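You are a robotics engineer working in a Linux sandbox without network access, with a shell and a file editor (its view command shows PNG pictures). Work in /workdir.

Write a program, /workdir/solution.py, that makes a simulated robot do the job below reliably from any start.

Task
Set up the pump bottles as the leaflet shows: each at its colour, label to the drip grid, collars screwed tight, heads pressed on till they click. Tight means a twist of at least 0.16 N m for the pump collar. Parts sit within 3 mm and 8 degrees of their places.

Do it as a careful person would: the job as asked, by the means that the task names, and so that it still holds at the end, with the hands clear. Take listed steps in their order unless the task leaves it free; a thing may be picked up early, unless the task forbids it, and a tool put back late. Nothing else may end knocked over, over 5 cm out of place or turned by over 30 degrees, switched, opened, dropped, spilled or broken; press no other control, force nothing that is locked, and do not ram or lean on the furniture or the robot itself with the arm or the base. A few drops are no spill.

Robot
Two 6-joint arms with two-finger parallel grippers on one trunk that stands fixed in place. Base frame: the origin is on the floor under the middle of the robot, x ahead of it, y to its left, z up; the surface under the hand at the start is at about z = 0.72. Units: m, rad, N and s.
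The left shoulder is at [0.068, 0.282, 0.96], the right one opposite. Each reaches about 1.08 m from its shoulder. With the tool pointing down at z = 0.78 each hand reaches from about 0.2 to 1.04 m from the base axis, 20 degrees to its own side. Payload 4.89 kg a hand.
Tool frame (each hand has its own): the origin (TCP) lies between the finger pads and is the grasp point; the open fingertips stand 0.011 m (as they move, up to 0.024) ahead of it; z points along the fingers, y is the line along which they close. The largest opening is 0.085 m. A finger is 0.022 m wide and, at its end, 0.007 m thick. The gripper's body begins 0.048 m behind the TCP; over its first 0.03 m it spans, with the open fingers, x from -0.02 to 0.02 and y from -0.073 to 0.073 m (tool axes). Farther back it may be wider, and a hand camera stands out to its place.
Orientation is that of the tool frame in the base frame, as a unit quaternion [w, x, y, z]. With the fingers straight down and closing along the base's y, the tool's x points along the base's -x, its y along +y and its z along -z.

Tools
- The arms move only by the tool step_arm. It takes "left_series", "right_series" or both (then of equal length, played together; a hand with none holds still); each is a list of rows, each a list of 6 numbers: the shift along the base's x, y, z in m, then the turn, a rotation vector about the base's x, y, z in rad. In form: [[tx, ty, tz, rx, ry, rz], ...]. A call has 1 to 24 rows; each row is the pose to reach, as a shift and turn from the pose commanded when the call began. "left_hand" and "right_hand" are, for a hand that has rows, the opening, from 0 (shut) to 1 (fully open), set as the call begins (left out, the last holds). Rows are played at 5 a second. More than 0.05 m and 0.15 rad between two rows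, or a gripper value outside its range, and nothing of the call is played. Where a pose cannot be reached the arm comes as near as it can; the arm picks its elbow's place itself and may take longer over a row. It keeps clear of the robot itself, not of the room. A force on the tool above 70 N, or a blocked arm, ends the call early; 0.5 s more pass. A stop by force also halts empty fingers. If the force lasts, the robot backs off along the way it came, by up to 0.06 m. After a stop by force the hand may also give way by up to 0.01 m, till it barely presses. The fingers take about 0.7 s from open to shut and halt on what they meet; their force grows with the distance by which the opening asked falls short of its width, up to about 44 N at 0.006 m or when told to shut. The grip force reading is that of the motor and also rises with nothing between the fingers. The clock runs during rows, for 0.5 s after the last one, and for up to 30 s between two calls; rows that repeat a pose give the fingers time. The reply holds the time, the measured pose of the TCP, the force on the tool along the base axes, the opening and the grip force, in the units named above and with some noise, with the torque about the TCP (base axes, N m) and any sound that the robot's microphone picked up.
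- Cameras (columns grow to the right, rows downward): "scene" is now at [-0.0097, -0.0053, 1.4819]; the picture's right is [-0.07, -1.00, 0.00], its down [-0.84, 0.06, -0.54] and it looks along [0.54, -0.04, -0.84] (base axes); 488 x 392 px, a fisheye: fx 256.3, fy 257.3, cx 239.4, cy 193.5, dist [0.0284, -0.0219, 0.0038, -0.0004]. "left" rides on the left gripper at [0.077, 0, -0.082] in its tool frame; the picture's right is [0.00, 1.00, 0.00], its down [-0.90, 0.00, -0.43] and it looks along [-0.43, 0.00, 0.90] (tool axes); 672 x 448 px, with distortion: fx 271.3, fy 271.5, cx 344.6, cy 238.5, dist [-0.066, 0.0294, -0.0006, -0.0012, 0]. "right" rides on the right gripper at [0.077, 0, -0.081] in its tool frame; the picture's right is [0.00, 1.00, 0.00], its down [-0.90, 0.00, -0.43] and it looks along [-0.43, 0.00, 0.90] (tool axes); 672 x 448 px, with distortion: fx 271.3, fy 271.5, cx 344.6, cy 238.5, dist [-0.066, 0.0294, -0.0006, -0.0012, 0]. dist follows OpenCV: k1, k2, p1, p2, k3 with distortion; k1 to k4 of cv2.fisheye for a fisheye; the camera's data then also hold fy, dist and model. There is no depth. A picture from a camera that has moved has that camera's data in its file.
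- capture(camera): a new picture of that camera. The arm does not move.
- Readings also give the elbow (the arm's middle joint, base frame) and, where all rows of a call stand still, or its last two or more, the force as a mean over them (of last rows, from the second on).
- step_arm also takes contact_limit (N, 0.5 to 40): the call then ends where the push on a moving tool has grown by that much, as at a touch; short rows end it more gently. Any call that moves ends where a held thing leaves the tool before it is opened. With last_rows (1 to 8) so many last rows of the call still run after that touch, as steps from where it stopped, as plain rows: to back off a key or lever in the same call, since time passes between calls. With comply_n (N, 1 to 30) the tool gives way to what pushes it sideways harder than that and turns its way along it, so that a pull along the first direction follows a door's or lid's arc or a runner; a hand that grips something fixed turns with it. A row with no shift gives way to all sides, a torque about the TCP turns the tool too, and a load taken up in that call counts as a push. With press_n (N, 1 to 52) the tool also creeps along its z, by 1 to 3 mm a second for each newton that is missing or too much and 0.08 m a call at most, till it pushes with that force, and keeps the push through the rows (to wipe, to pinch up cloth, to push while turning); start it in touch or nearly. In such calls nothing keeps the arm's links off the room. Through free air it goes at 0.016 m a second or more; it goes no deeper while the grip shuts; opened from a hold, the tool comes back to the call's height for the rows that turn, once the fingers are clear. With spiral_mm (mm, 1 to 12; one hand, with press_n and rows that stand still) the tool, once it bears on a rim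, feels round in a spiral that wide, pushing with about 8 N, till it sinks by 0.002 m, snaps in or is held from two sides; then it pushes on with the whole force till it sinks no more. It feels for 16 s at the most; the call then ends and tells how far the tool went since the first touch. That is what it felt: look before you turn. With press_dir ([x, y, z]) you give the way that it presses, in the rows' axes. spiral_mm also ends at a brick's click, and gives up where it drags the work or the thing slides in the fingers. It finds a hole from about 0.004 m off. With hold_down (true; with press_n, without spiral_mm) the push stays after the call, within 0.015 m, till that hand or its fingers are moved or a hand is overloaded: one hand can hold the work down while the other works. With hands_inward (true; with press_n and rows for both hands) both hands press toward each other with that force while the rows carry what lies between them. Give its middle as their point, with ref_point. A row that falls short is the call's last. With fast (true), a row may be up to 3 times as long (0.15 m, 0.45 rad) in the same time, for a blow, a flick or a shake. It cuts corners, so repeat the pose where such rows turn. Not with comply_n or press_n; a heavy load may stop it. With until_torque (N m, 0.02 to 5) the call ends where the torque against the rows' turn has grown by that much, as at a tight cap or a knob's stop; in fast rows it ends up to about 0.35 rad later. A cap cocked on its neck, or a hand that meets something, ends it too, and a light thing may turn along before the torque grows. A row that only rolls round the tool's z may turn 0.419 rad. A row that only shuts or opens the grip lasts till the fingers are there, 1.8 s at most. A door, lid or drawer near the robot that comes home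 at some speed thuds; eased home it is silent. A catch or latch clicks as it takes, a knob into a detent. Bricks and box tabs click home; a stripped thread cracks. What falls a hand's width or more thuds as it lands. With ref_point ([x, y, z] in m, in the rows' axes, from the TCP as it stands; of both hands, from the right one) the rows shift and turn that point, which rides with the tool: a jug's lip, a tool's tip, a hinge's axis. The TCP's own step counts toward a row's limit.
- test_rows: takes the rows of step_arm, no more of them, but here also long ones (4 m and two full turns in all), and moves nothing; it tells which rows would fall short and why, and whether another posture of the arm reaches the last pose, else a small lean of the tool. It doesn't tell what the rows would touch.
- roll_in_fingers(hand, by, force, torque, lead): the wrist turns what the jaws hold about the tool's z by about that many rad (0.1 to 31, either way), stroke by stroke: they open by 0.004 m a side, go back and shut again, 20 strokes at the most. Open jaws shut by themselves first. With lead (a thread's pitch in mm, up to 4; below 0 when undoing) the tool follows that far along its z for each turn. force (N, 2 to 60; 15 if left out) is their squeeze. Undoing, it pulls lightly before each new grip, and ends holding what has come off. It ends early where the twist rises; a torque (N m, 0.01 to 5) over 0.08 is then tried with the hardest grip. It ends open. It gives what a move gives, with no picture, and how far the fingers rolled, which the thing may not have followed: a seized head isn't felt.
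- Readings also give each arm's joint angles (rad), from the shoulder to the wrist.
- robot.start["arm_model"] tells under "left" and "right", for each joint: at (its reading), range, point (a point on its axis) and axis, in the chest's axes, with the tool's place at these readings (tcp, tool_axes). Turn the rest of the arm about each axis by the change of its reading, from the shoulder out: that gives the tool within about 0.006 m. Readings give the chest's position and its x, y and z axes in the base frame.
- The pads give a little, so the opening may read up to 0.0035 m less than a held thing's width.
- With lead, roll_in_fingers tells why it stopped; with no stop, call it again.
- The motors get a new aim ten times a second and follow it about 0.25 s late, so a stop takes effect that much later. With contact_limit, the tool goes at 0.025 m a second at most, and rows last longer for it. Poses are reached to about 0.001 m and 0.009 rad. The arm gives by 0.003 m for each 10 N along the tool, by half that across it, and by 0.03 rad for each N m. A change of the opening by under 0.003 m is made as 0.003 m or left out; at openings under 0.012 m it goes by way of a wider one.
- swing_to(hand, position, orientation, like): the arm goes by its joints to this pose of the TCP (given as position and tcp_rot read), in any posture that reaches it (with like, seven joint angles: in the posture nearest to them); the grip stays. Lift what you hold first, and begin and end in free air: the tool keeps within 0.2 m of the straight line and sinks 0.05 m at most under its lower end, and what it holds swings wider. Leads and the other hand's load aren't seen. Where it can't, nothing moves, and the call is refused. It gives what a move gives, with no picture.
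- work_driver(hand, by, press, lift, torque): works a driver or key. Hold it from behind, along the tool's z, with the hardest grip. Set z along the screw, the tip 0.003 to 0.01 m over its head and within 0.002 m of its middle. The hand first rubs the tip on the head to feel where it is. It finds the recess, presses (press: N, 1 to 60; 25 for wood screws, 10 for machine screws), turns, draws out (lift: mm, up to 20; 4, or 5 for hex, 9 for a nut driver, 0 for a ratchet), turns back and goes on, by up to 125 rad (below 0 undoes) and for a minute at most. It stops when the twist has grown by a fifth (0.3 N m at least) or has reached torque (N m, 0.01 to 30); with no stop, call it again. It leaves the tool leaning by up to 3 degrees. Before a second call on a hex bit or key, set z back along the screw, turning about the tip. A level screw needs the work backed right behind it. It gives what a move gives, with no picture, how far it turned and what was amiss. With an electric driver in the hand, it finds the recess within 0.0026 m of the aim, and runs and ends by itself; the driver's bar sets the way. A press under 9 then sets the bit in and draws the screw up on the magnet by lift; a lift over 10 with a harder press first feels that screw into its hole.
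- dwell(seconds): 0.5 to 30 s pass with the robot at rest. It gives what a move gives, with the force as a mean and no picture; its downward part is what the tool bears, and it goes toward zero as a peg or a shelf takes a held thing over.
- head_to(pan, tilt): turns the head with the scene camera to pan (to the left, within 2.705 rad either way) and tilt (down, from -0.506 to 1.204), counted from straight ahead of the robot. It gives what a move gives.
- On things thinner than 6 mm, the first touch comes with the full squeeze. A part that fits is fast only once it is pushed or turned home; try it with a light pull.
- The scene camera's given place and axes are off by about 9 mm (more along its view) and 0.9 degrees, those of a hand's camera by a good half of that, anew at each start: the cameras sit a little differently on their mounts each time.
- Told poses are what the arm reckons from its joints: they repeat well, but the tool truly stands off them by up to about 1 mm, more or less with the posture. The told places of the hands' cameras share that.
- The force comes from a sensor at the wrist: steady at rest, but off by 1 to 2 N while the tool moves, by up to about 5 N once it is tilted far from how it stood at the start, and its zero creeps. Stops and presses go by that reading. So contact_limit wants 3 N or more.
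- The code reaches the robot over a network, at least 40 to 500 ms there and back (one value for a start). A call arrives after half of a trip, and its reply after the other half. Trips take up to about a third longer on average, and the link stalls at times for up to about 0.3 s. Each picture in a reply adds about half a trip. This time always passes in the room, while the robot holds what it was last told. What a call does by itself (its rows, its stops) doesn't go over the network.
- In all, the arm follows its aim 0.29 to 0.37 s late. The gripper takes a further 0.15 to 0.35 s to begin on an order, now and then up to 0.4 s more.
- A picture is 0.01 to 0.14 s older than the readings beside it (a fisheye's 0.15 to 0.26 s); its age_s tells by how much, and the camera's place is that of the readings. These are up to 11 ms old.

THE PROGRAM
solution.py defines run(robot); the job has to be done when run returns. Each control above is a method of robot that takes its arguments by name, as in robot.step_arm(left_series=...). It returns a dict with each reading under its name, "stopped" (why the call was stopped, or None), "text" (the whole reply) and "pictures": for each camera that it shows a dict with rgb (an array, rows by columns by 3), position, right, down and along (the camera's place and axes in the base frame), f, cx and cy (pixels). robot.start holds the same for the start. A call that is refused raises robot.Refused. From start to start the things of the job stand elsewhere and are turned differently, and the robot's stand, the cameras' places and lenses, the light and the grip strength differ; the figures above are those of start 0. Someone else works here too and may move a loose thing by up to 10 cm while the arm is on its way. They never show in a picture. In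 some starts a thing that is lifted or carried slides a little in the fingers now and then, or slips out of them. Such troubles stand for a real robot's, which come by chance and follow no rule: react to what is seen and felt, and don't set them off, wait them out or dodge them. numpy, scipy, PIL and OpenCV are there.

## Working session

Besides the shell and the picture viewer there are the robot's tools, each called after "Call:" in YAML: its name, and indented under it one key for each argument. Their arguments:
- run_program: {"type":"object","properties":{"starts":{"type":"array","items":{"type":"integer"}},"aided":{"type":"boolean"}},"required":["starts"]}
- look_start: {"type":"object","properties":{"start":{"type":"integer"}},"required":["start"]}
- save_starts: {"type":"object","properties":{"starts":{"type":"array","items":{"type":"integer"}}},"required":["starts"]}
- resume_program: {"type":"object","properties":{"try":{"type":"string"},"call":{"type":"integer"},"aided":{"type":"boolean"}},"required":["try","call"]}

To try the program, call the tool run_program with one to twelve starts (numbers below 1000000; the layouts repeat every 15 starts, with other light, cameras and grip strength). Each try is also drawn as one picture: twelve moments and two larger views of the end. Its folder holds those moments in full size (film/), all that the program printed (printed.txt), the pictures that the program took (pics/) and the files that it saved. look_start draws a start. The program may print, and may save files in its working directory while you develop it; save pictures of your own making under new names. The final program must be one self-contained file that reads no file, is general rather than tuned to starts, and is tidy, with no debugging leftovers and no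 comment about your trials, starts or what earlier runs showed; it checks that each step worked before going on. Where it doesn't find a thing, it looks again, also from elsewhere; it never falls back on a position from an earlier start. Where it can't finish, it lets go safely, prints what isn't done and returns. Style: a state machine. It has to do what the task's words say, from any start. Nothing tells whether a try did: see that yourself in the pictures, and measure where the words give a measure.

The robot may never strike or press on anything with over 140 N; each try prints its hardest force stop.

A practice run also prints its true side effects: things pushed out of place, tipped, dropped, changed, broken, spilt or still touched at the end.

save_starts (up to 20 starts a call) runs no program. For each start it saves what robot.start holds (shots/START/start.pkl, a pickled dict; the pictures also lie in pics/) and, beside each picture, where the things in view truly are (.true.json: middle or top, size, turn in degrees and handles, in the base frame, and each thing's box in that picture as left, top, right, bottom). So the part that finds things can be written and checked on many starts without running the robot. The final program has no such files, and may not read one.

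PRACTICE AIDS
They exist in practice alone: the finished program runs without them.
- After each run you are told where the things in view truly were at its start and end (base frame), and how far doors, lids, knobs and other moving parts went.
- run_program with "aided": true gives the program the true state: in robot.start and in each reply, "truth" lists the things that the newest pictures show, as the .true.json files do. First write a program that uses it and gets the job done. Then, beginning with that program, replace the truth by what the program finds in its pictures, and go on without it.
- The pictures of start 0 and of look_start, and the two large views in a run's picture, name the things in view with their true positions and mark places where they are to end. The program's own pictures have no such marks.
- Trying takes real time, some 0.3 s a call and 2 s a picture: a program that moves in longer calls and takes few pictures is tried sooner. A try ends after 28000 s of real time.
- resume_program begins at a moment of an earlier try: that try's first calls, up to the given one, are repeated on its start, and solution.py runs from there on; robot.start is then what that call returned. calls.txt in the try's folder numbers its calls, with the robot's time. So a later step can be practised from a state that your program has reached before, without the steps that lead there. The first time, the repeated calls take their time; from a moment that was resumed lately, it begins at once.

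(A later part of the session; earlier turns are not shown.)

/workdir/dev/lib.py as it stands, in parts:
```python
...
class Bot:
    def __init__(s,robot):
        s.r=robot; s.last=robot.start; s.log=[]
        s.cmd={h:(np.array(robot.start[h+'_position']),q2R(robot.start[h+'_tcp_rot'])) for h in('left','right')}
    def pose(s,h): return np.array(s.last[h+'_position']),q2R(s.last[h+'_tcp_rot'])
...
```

View /workdir/dev/m1.png

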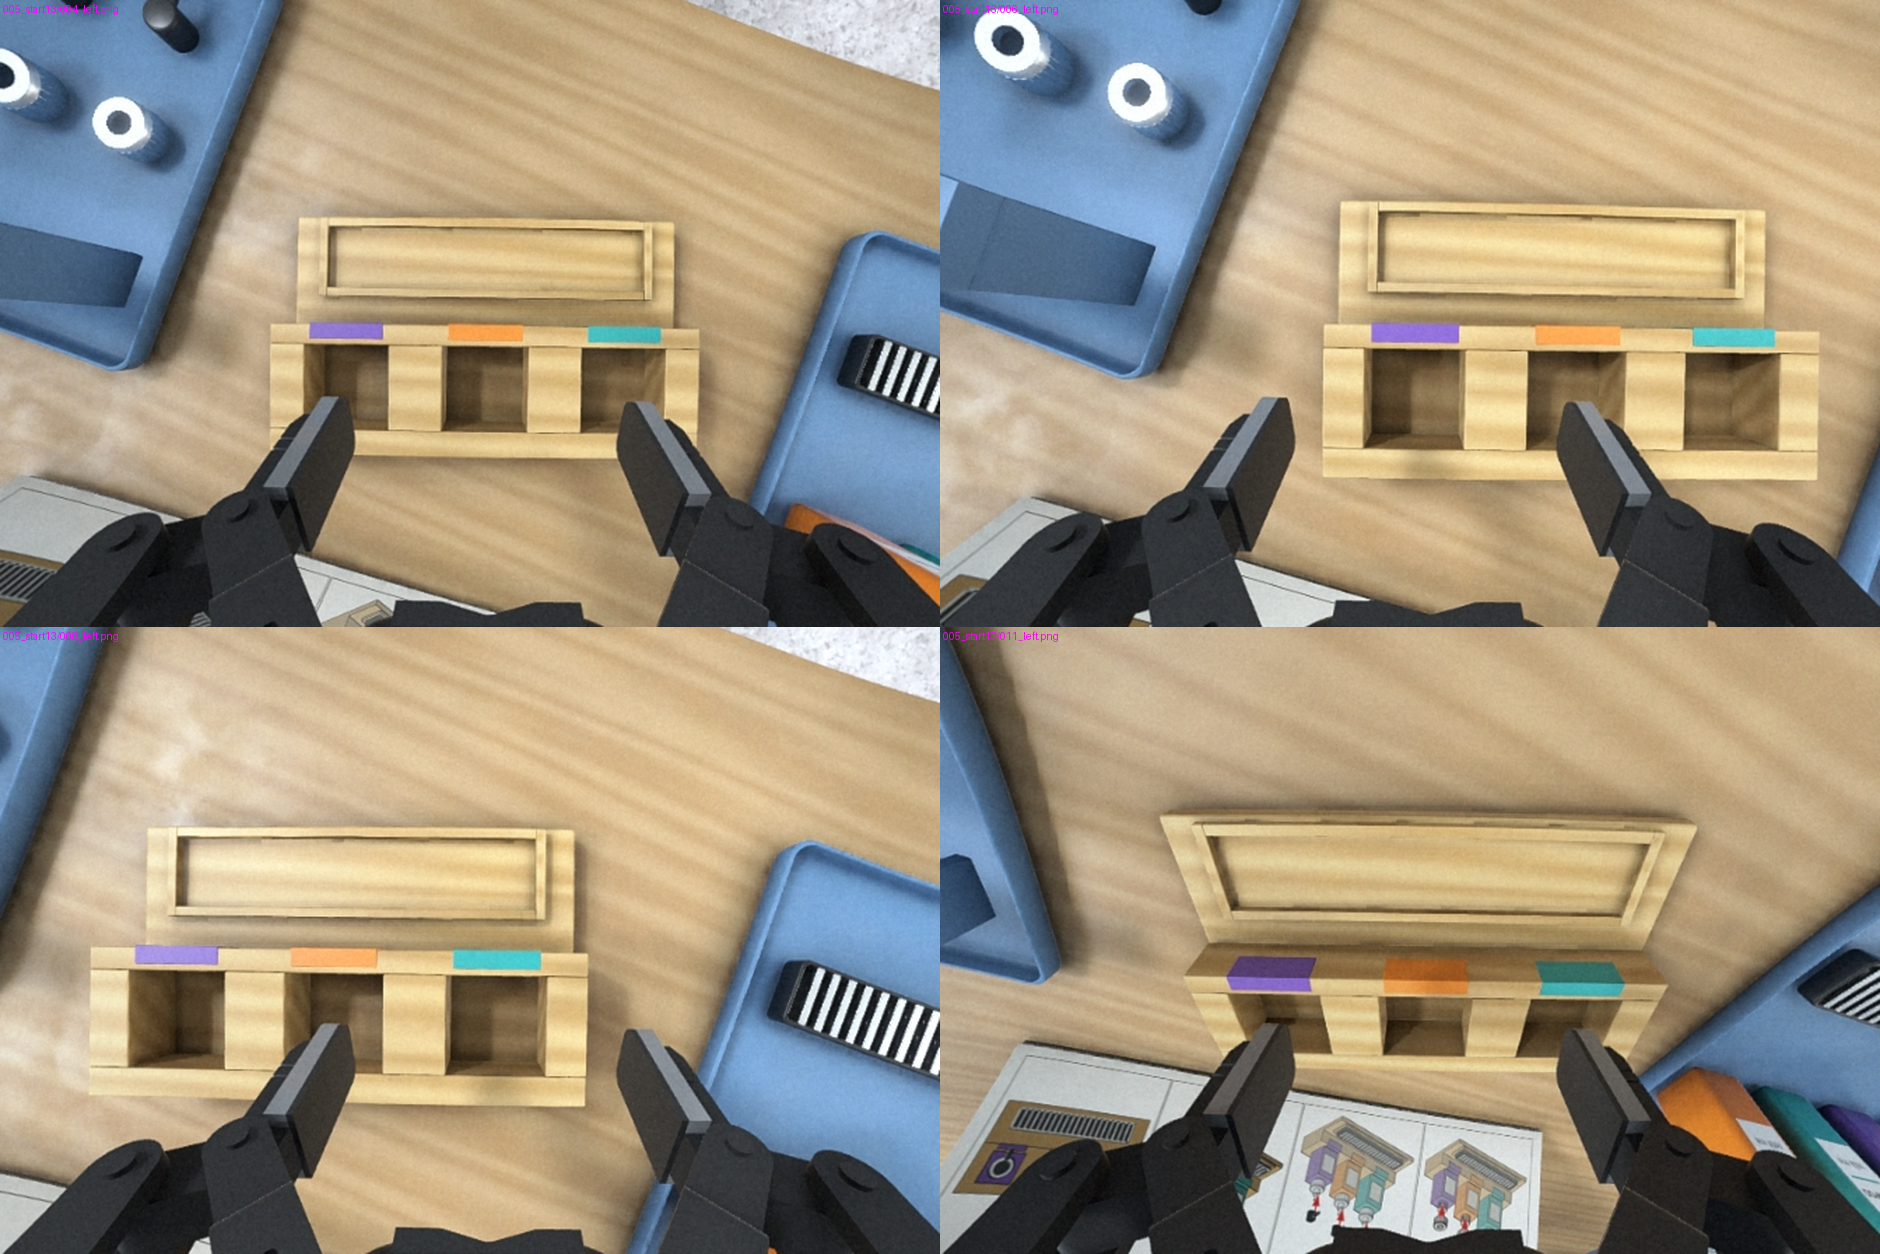

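View /workdir/dev/m2.png

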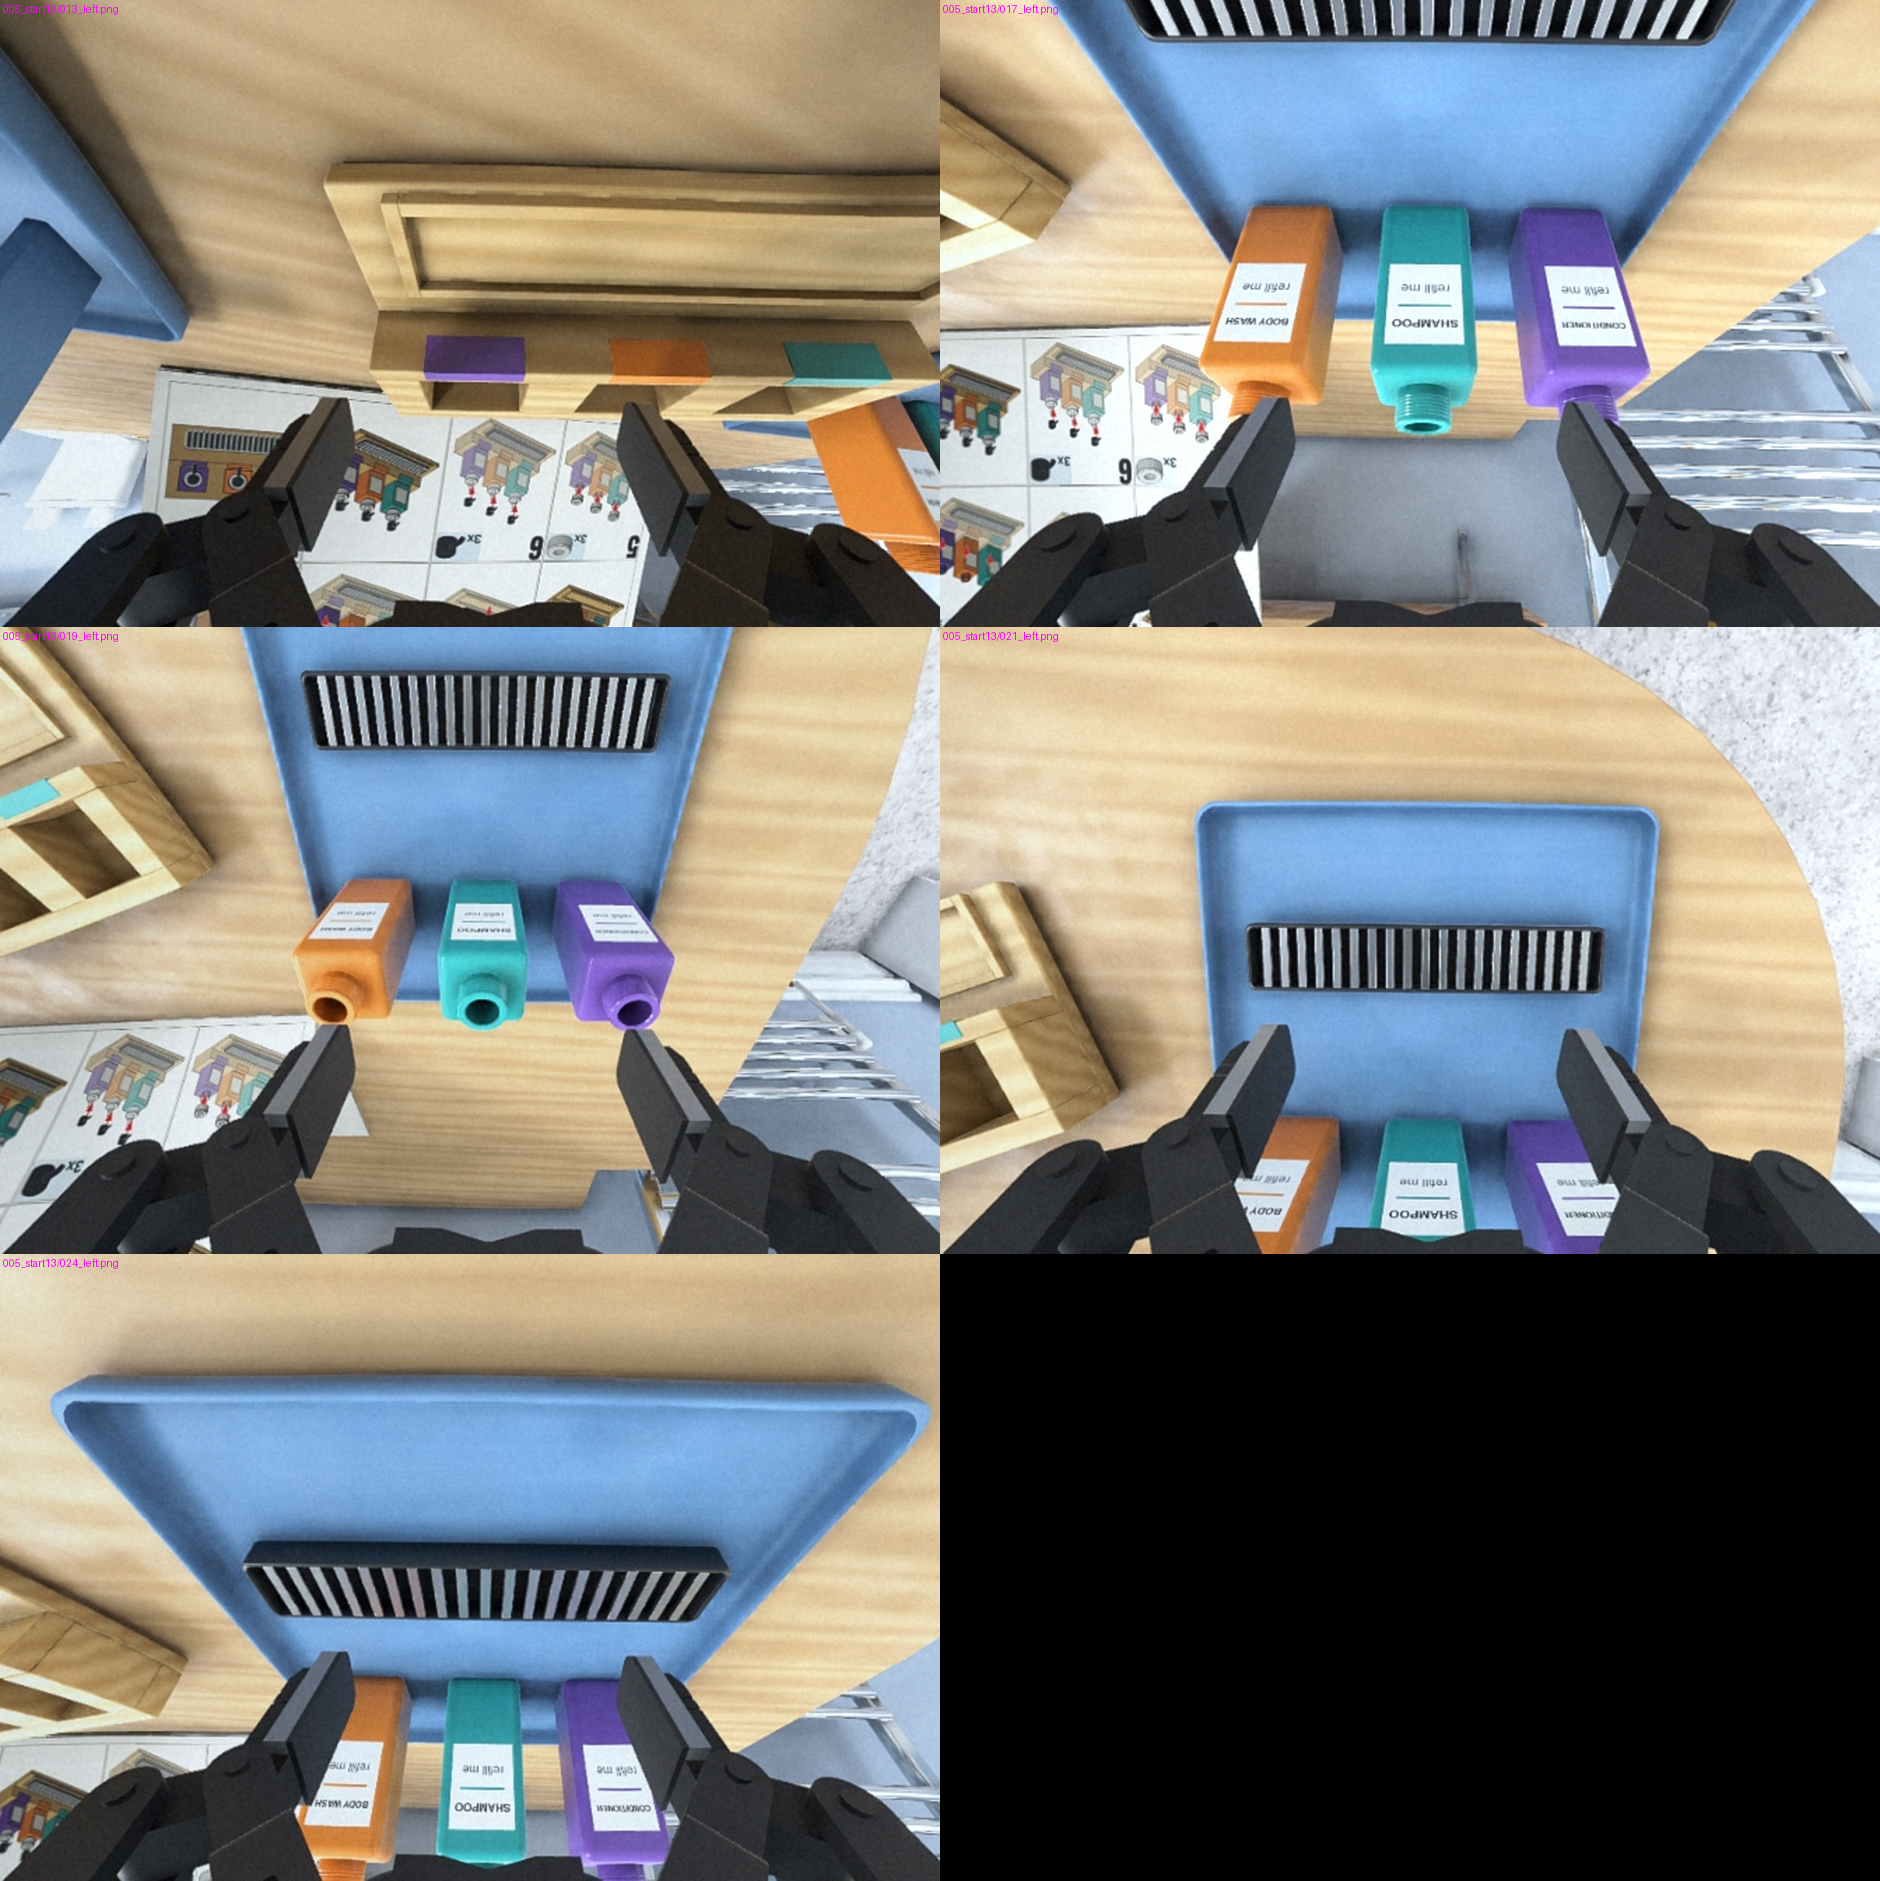

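View /workdir/dev/m3.png

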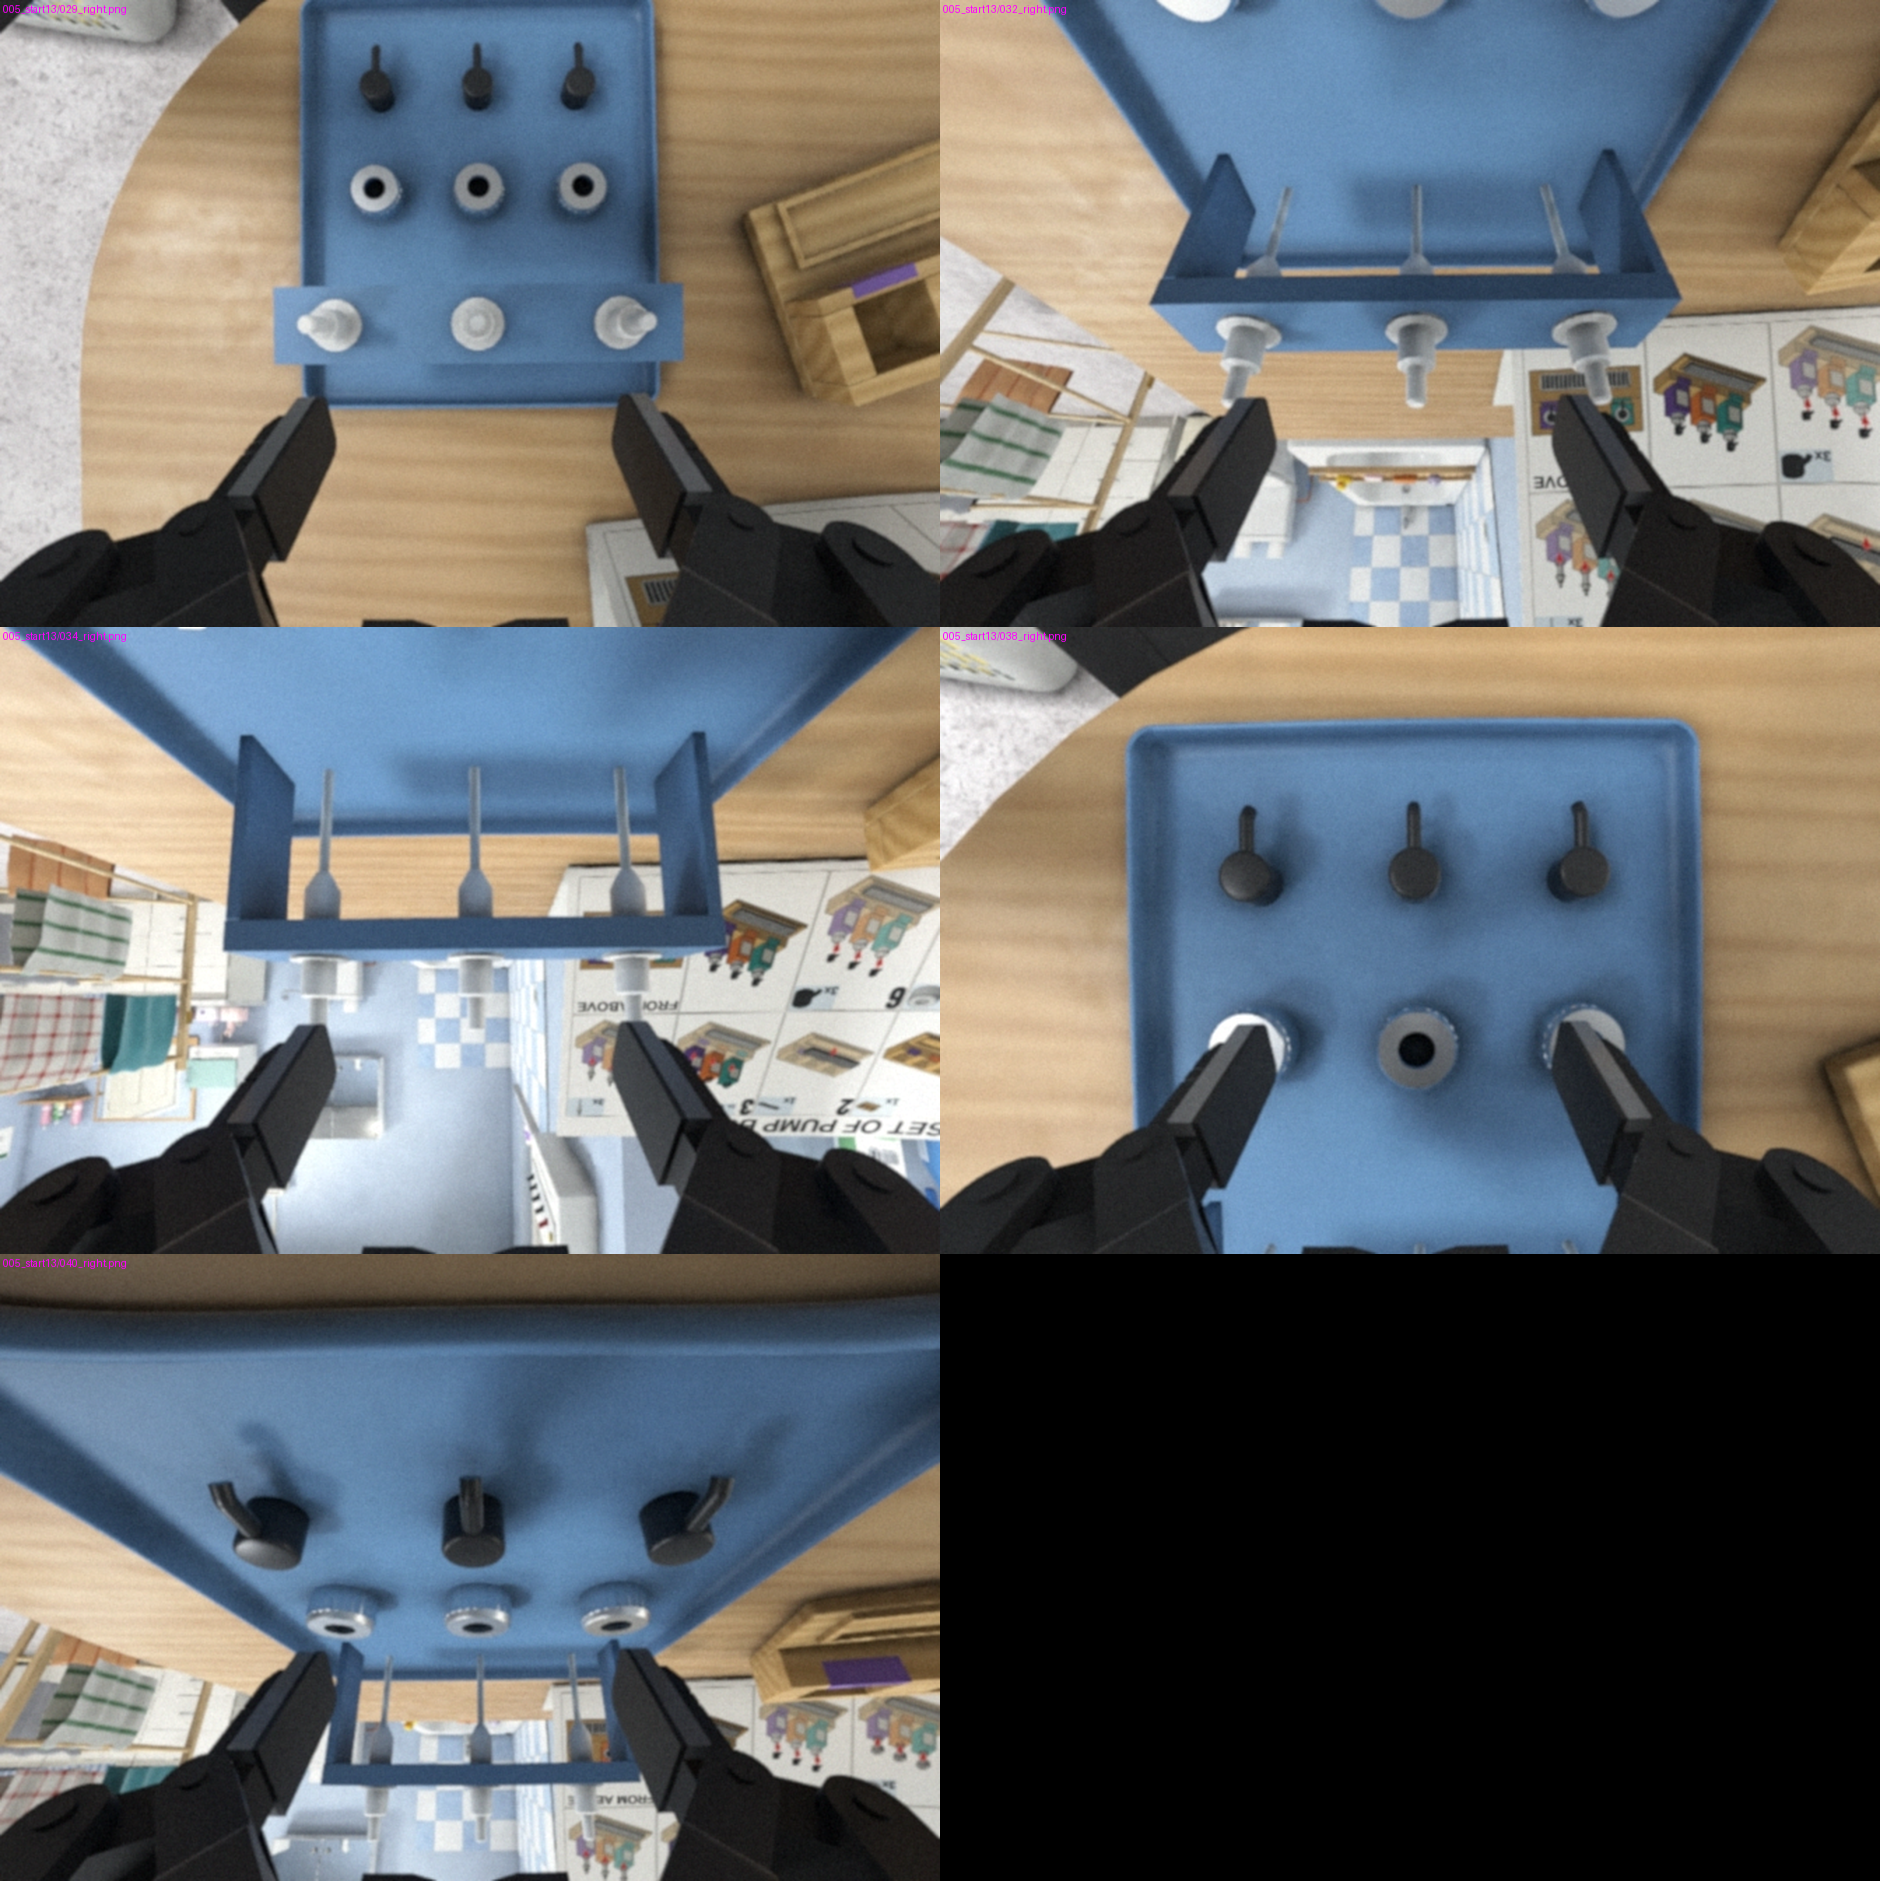

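```bash
cd /workdir; cat > dev/kin.py <<'E'
import numpy as np,pickle,json,glob
from scipy.spatial.transform import Rotation as Rot
d=pickle.load(open('shots/0/start.pkl','rb')); m=d['arm_model']['left']
P=np.array(m['point']);A=np.array(m['axis'])
def perp(v,a): return v-a*(v@a)
a=A[1]/np.linalg.norm(A[1])
L1=np.linalg.norm(perp(P[3]-P[1],a));L2=np.linalg.norm(perp(P[4]-P[3],a)); D4=(P[5]-P[0])@a; D5=np.linalg.norm(perp(P[6]-P[5],A[6])); D6=abs((np.array(m['tcp'])-P[5])@A[6])
def stretch(p,z):
    w=p-z*D6-np.array([0.06,0.42,0.96])
    r=np.hypot(w[0],w[1]); az=np.arctan2(w[1],w[0])-np.arcsin(D4/r)
    a=np.array([-np.sin(az),np.cos(az),0]); e=np.cross(z,a); s=np.linalg.norm(e); e/=s
    return np.linalg.norm(perp(w-e*D5,a)),np.degrees(np.arcsin(s))
if __name__=='__main__':
    print(L1,L2,D4,D5,D6,L1+L2)
    print(stretch(np.array([0.977,0.356,0.78]),np.array([0,0,-1.])))
    for c,yaw in[((1.119,0.405),-134),((1.103,0.345),-124),((1.091,0.322),-139),((1.086,0.28),-138),((1.069,0.352),-134),((1.018,0.3),-134)]:
        print(c,yaw)
        for name,az in[('front',yaw+90),('row',yaw+180),('diag',yaw+135),('diag-15',yaw+120)]:
            o=[]
            for th in (0,20,30,40,50,60,70,80,90):
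                t=np.radians(th); z=np.array([np.cos(np.radians(az))*np.sin(t),np.sin(np.radians(az))*np.sin(t),-np.cos(t)])
                o.append('%.3f'%stretch(np.array([*c,0.81]),z)[0])
            print('  ',name,o)
E
python3 dev/kin.py
```

```text
0.4250213373367008 0.39204705927881756 -0.13403686984780577 0.09995437425031736 0.24200829999999995 0.8170683966155183
(np.float64(0.8118231491242359), np.float64(89.99999914622636))
(1.119, 0.405) -134
   front ['0.955', '0.895', '0.871', '0.851', '0.839', '0.837', '0.849', '0.878', '0.923']
   row ['0.955', '0.900', '0.879', '0.864', '0.857', '0.860', '0.874', '0.900', '0.935']
   diag ['0.955', '0.874', '0.842', '0.817', '0.802', '0.797', '0.803', '0.819', '0.844']
   diag-15 ['0.955', '0.876', '0.844', '0.819', '0.804', '0.800', '0.807', '0.825', '0.852']
(1.103, 0.345) -124
   front ['0.942', '0.871', '0.842', '0.819', '0.806', '0.803', '0.814', '0.837', '0.870']
   row ['0.942', '0.902', '0.887', '0.876', '0.871', '0.875', '0.891', '0.924', '0.972']
   diag ['0.942', '0.864', '0.833', '0.810', '0.796', '0.792', '0.799', '0.816', '0.841']
   diag-15 ['0.942', '0.861', '0.828', '0.804', '0.788', '0.783', '0.789', '0.805', '0.831']
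(1.091, 0.322) -139
   front ['0.932', '0.872', '0.847', '0.828', '0.816', '0.814', '0.826', '0.856', '0.901']
   row ['0.932', '0.876', '0.855', '0.840', '0.833', '0.836', '0.850', '0.876', '0.911']
   diag ['0.932', '0.851', '0.818', '0.794', '0.778', '0.774', '0.779', '0.796', '0.821']
   diag-15 ['0.932', '0.852', '0.820', '0.796', '0.781', '0.777', '0.784', '0.802', '0.830']
(1.086, 0.28) -138
   front ['0.931', '0.869', '0.843', '0.822', '0.810', '0.808', '0.820', '0.849', '0.890']
   row ['0.931', '0.880', '0.860', '0.846', '0.839', '0.843', '0.858', '0.886', '0.923']
   diag ['0.931', '0.851', '0.819', '0.794', '0.779', '0.775', '0.780', '0.797', '0.822']
   diag-15 ['0.931', '0.851', '0.819', '0.794', '0.779', '0.775', '0.782', '0.799', '0.826']
(1.069, 0.352) -134
   front ['0.907', '0.844', '0.818', '0.798', '0.785', '0.783', '0.796', '0.825', '0.867']
   row ['0.907', '0.855', '0.835', '0.821', '0.815', '0.819', '0.835', '0.863', '0.900']
   diag ['0.907', '0.826', '0.794', '0.770', '0.755', '0.750', '0.757', '0.773', '0.799']
   diag-15 ['0.907', '0.827', '0.795', '0.770', '0.755', '0.750', '0.757', '0.775', '0.802']
(1.018, 0.3) -134
   front ['0.861', '0.795', '0.768', '0.747', '0.734', '0.732', '0.744', '0.773', '0.813']
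   row ['0.861', '0.813', '0.795', '0.782', '0.776', '0.781', '0.798', '0.828', '0.869']
   diag ['0.861', '0.781', '0.749', '0.725', '0.710', '0.706', '0.713', '0.730', '0.757']
   diag-15 ['0.861', '0.780', '0.747', '0.723', '0.707', '0.703', '0.710', '0.728', '0.756']
```

```bash
cd /workdir; mkdir -p src; cat > dev/util.py <<'E'
import json,numpy as np,cv2
from PIL import Image
def load(path):
    d=json.load(open(path.replace('.png','.json'))); d['rgb']=np.array(Image.open(path).convert('RGB'))
    for k in('position','right','down','along','dist'): d[k]=np.array(d[k],float)
    return d
def proj(d,X):
    R=np.stack([d['right'],d['down'],d['along']],1); c=(X-d['position'])@R
    x=c[...,0]/c[...,2]; y=c[...,1]/c[...,2]; r2=x*x+y*y; k1,k2,p1,p2,k3=d['dist']; g=1+r2*(k1+r2*(k2+r2*k3))
    return np.stack([d['f']*(x*g+2*p1*x*y+p2*(r2+2*x*x))+d['cx'],d['fy']*(y*g+p1*(r2+2*y*y)+2*p2*x*y)+d['cy']],-1)
def rect(d,o,ex,ey,rx,ry,s=0.0002,grid=0.01,pf=None):
    a=np.arange(rx[0],rx[1],s); b=np.arange(ry[1],ry[0],-s); A,B=np.meshgrid(a,b)
    X=np.array(o)+A[...,None]*np.array(ex)+B[...,None]*np.array(ey)
    uv=(pf(X) if pf else proj(d,X)).astype('f4')
    im=cv2.remap(d['rgb'],uv[...,0],uv[...,1],cv2.INTER_CUBIC).copy()
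    if grid:
        for v in np.arange(np.ceil(rx[0]/grid),rx[1]/grid)*grid:
            c=int(round((v-rx[0])/s)); im[::4,min(c,im.shape[1]-1)]=(255,0,0); cv2.putText(im,'%d'%round(v*1000),(c+2,12),0,0.4,(255,0,255))
        for v in np.arange(np.ceil(ry[0]/grid),ry[1]/grid)*grid:
            c=int(round((ry[1]-v)/s)); im[min(c,im.shape[0]-1),::4]=(255,0,0); cv2.putText(im,'%d'%round(v*1000),(2,c-2),0,0.4,(255,0,255))
    return im
def save(p,im): Image.fromarray(im).save(p)
E
cat > dev/t1.py <<'E'
from util import *
y=np.radians(-115); ex=np.array([np.cos(y),np.sin(y),0]); ey=np.array([-np.sin(y),np.cos(y),0])
d=load('../runs/005_start13/pics/004_left.png')
a=rect(d,[0.71,0.115,0.76],ex,ey,(-0.13,0.13),(-0.015,0.08))
b=rect(d,[0.71,0.115,0.734],ex,ey,(-0.13,0.13),(-0.08,0.0))
save('o.png',np.vstack([a,b]))
E
cd dev; python3 t1.py
```

```text
(no output)
```

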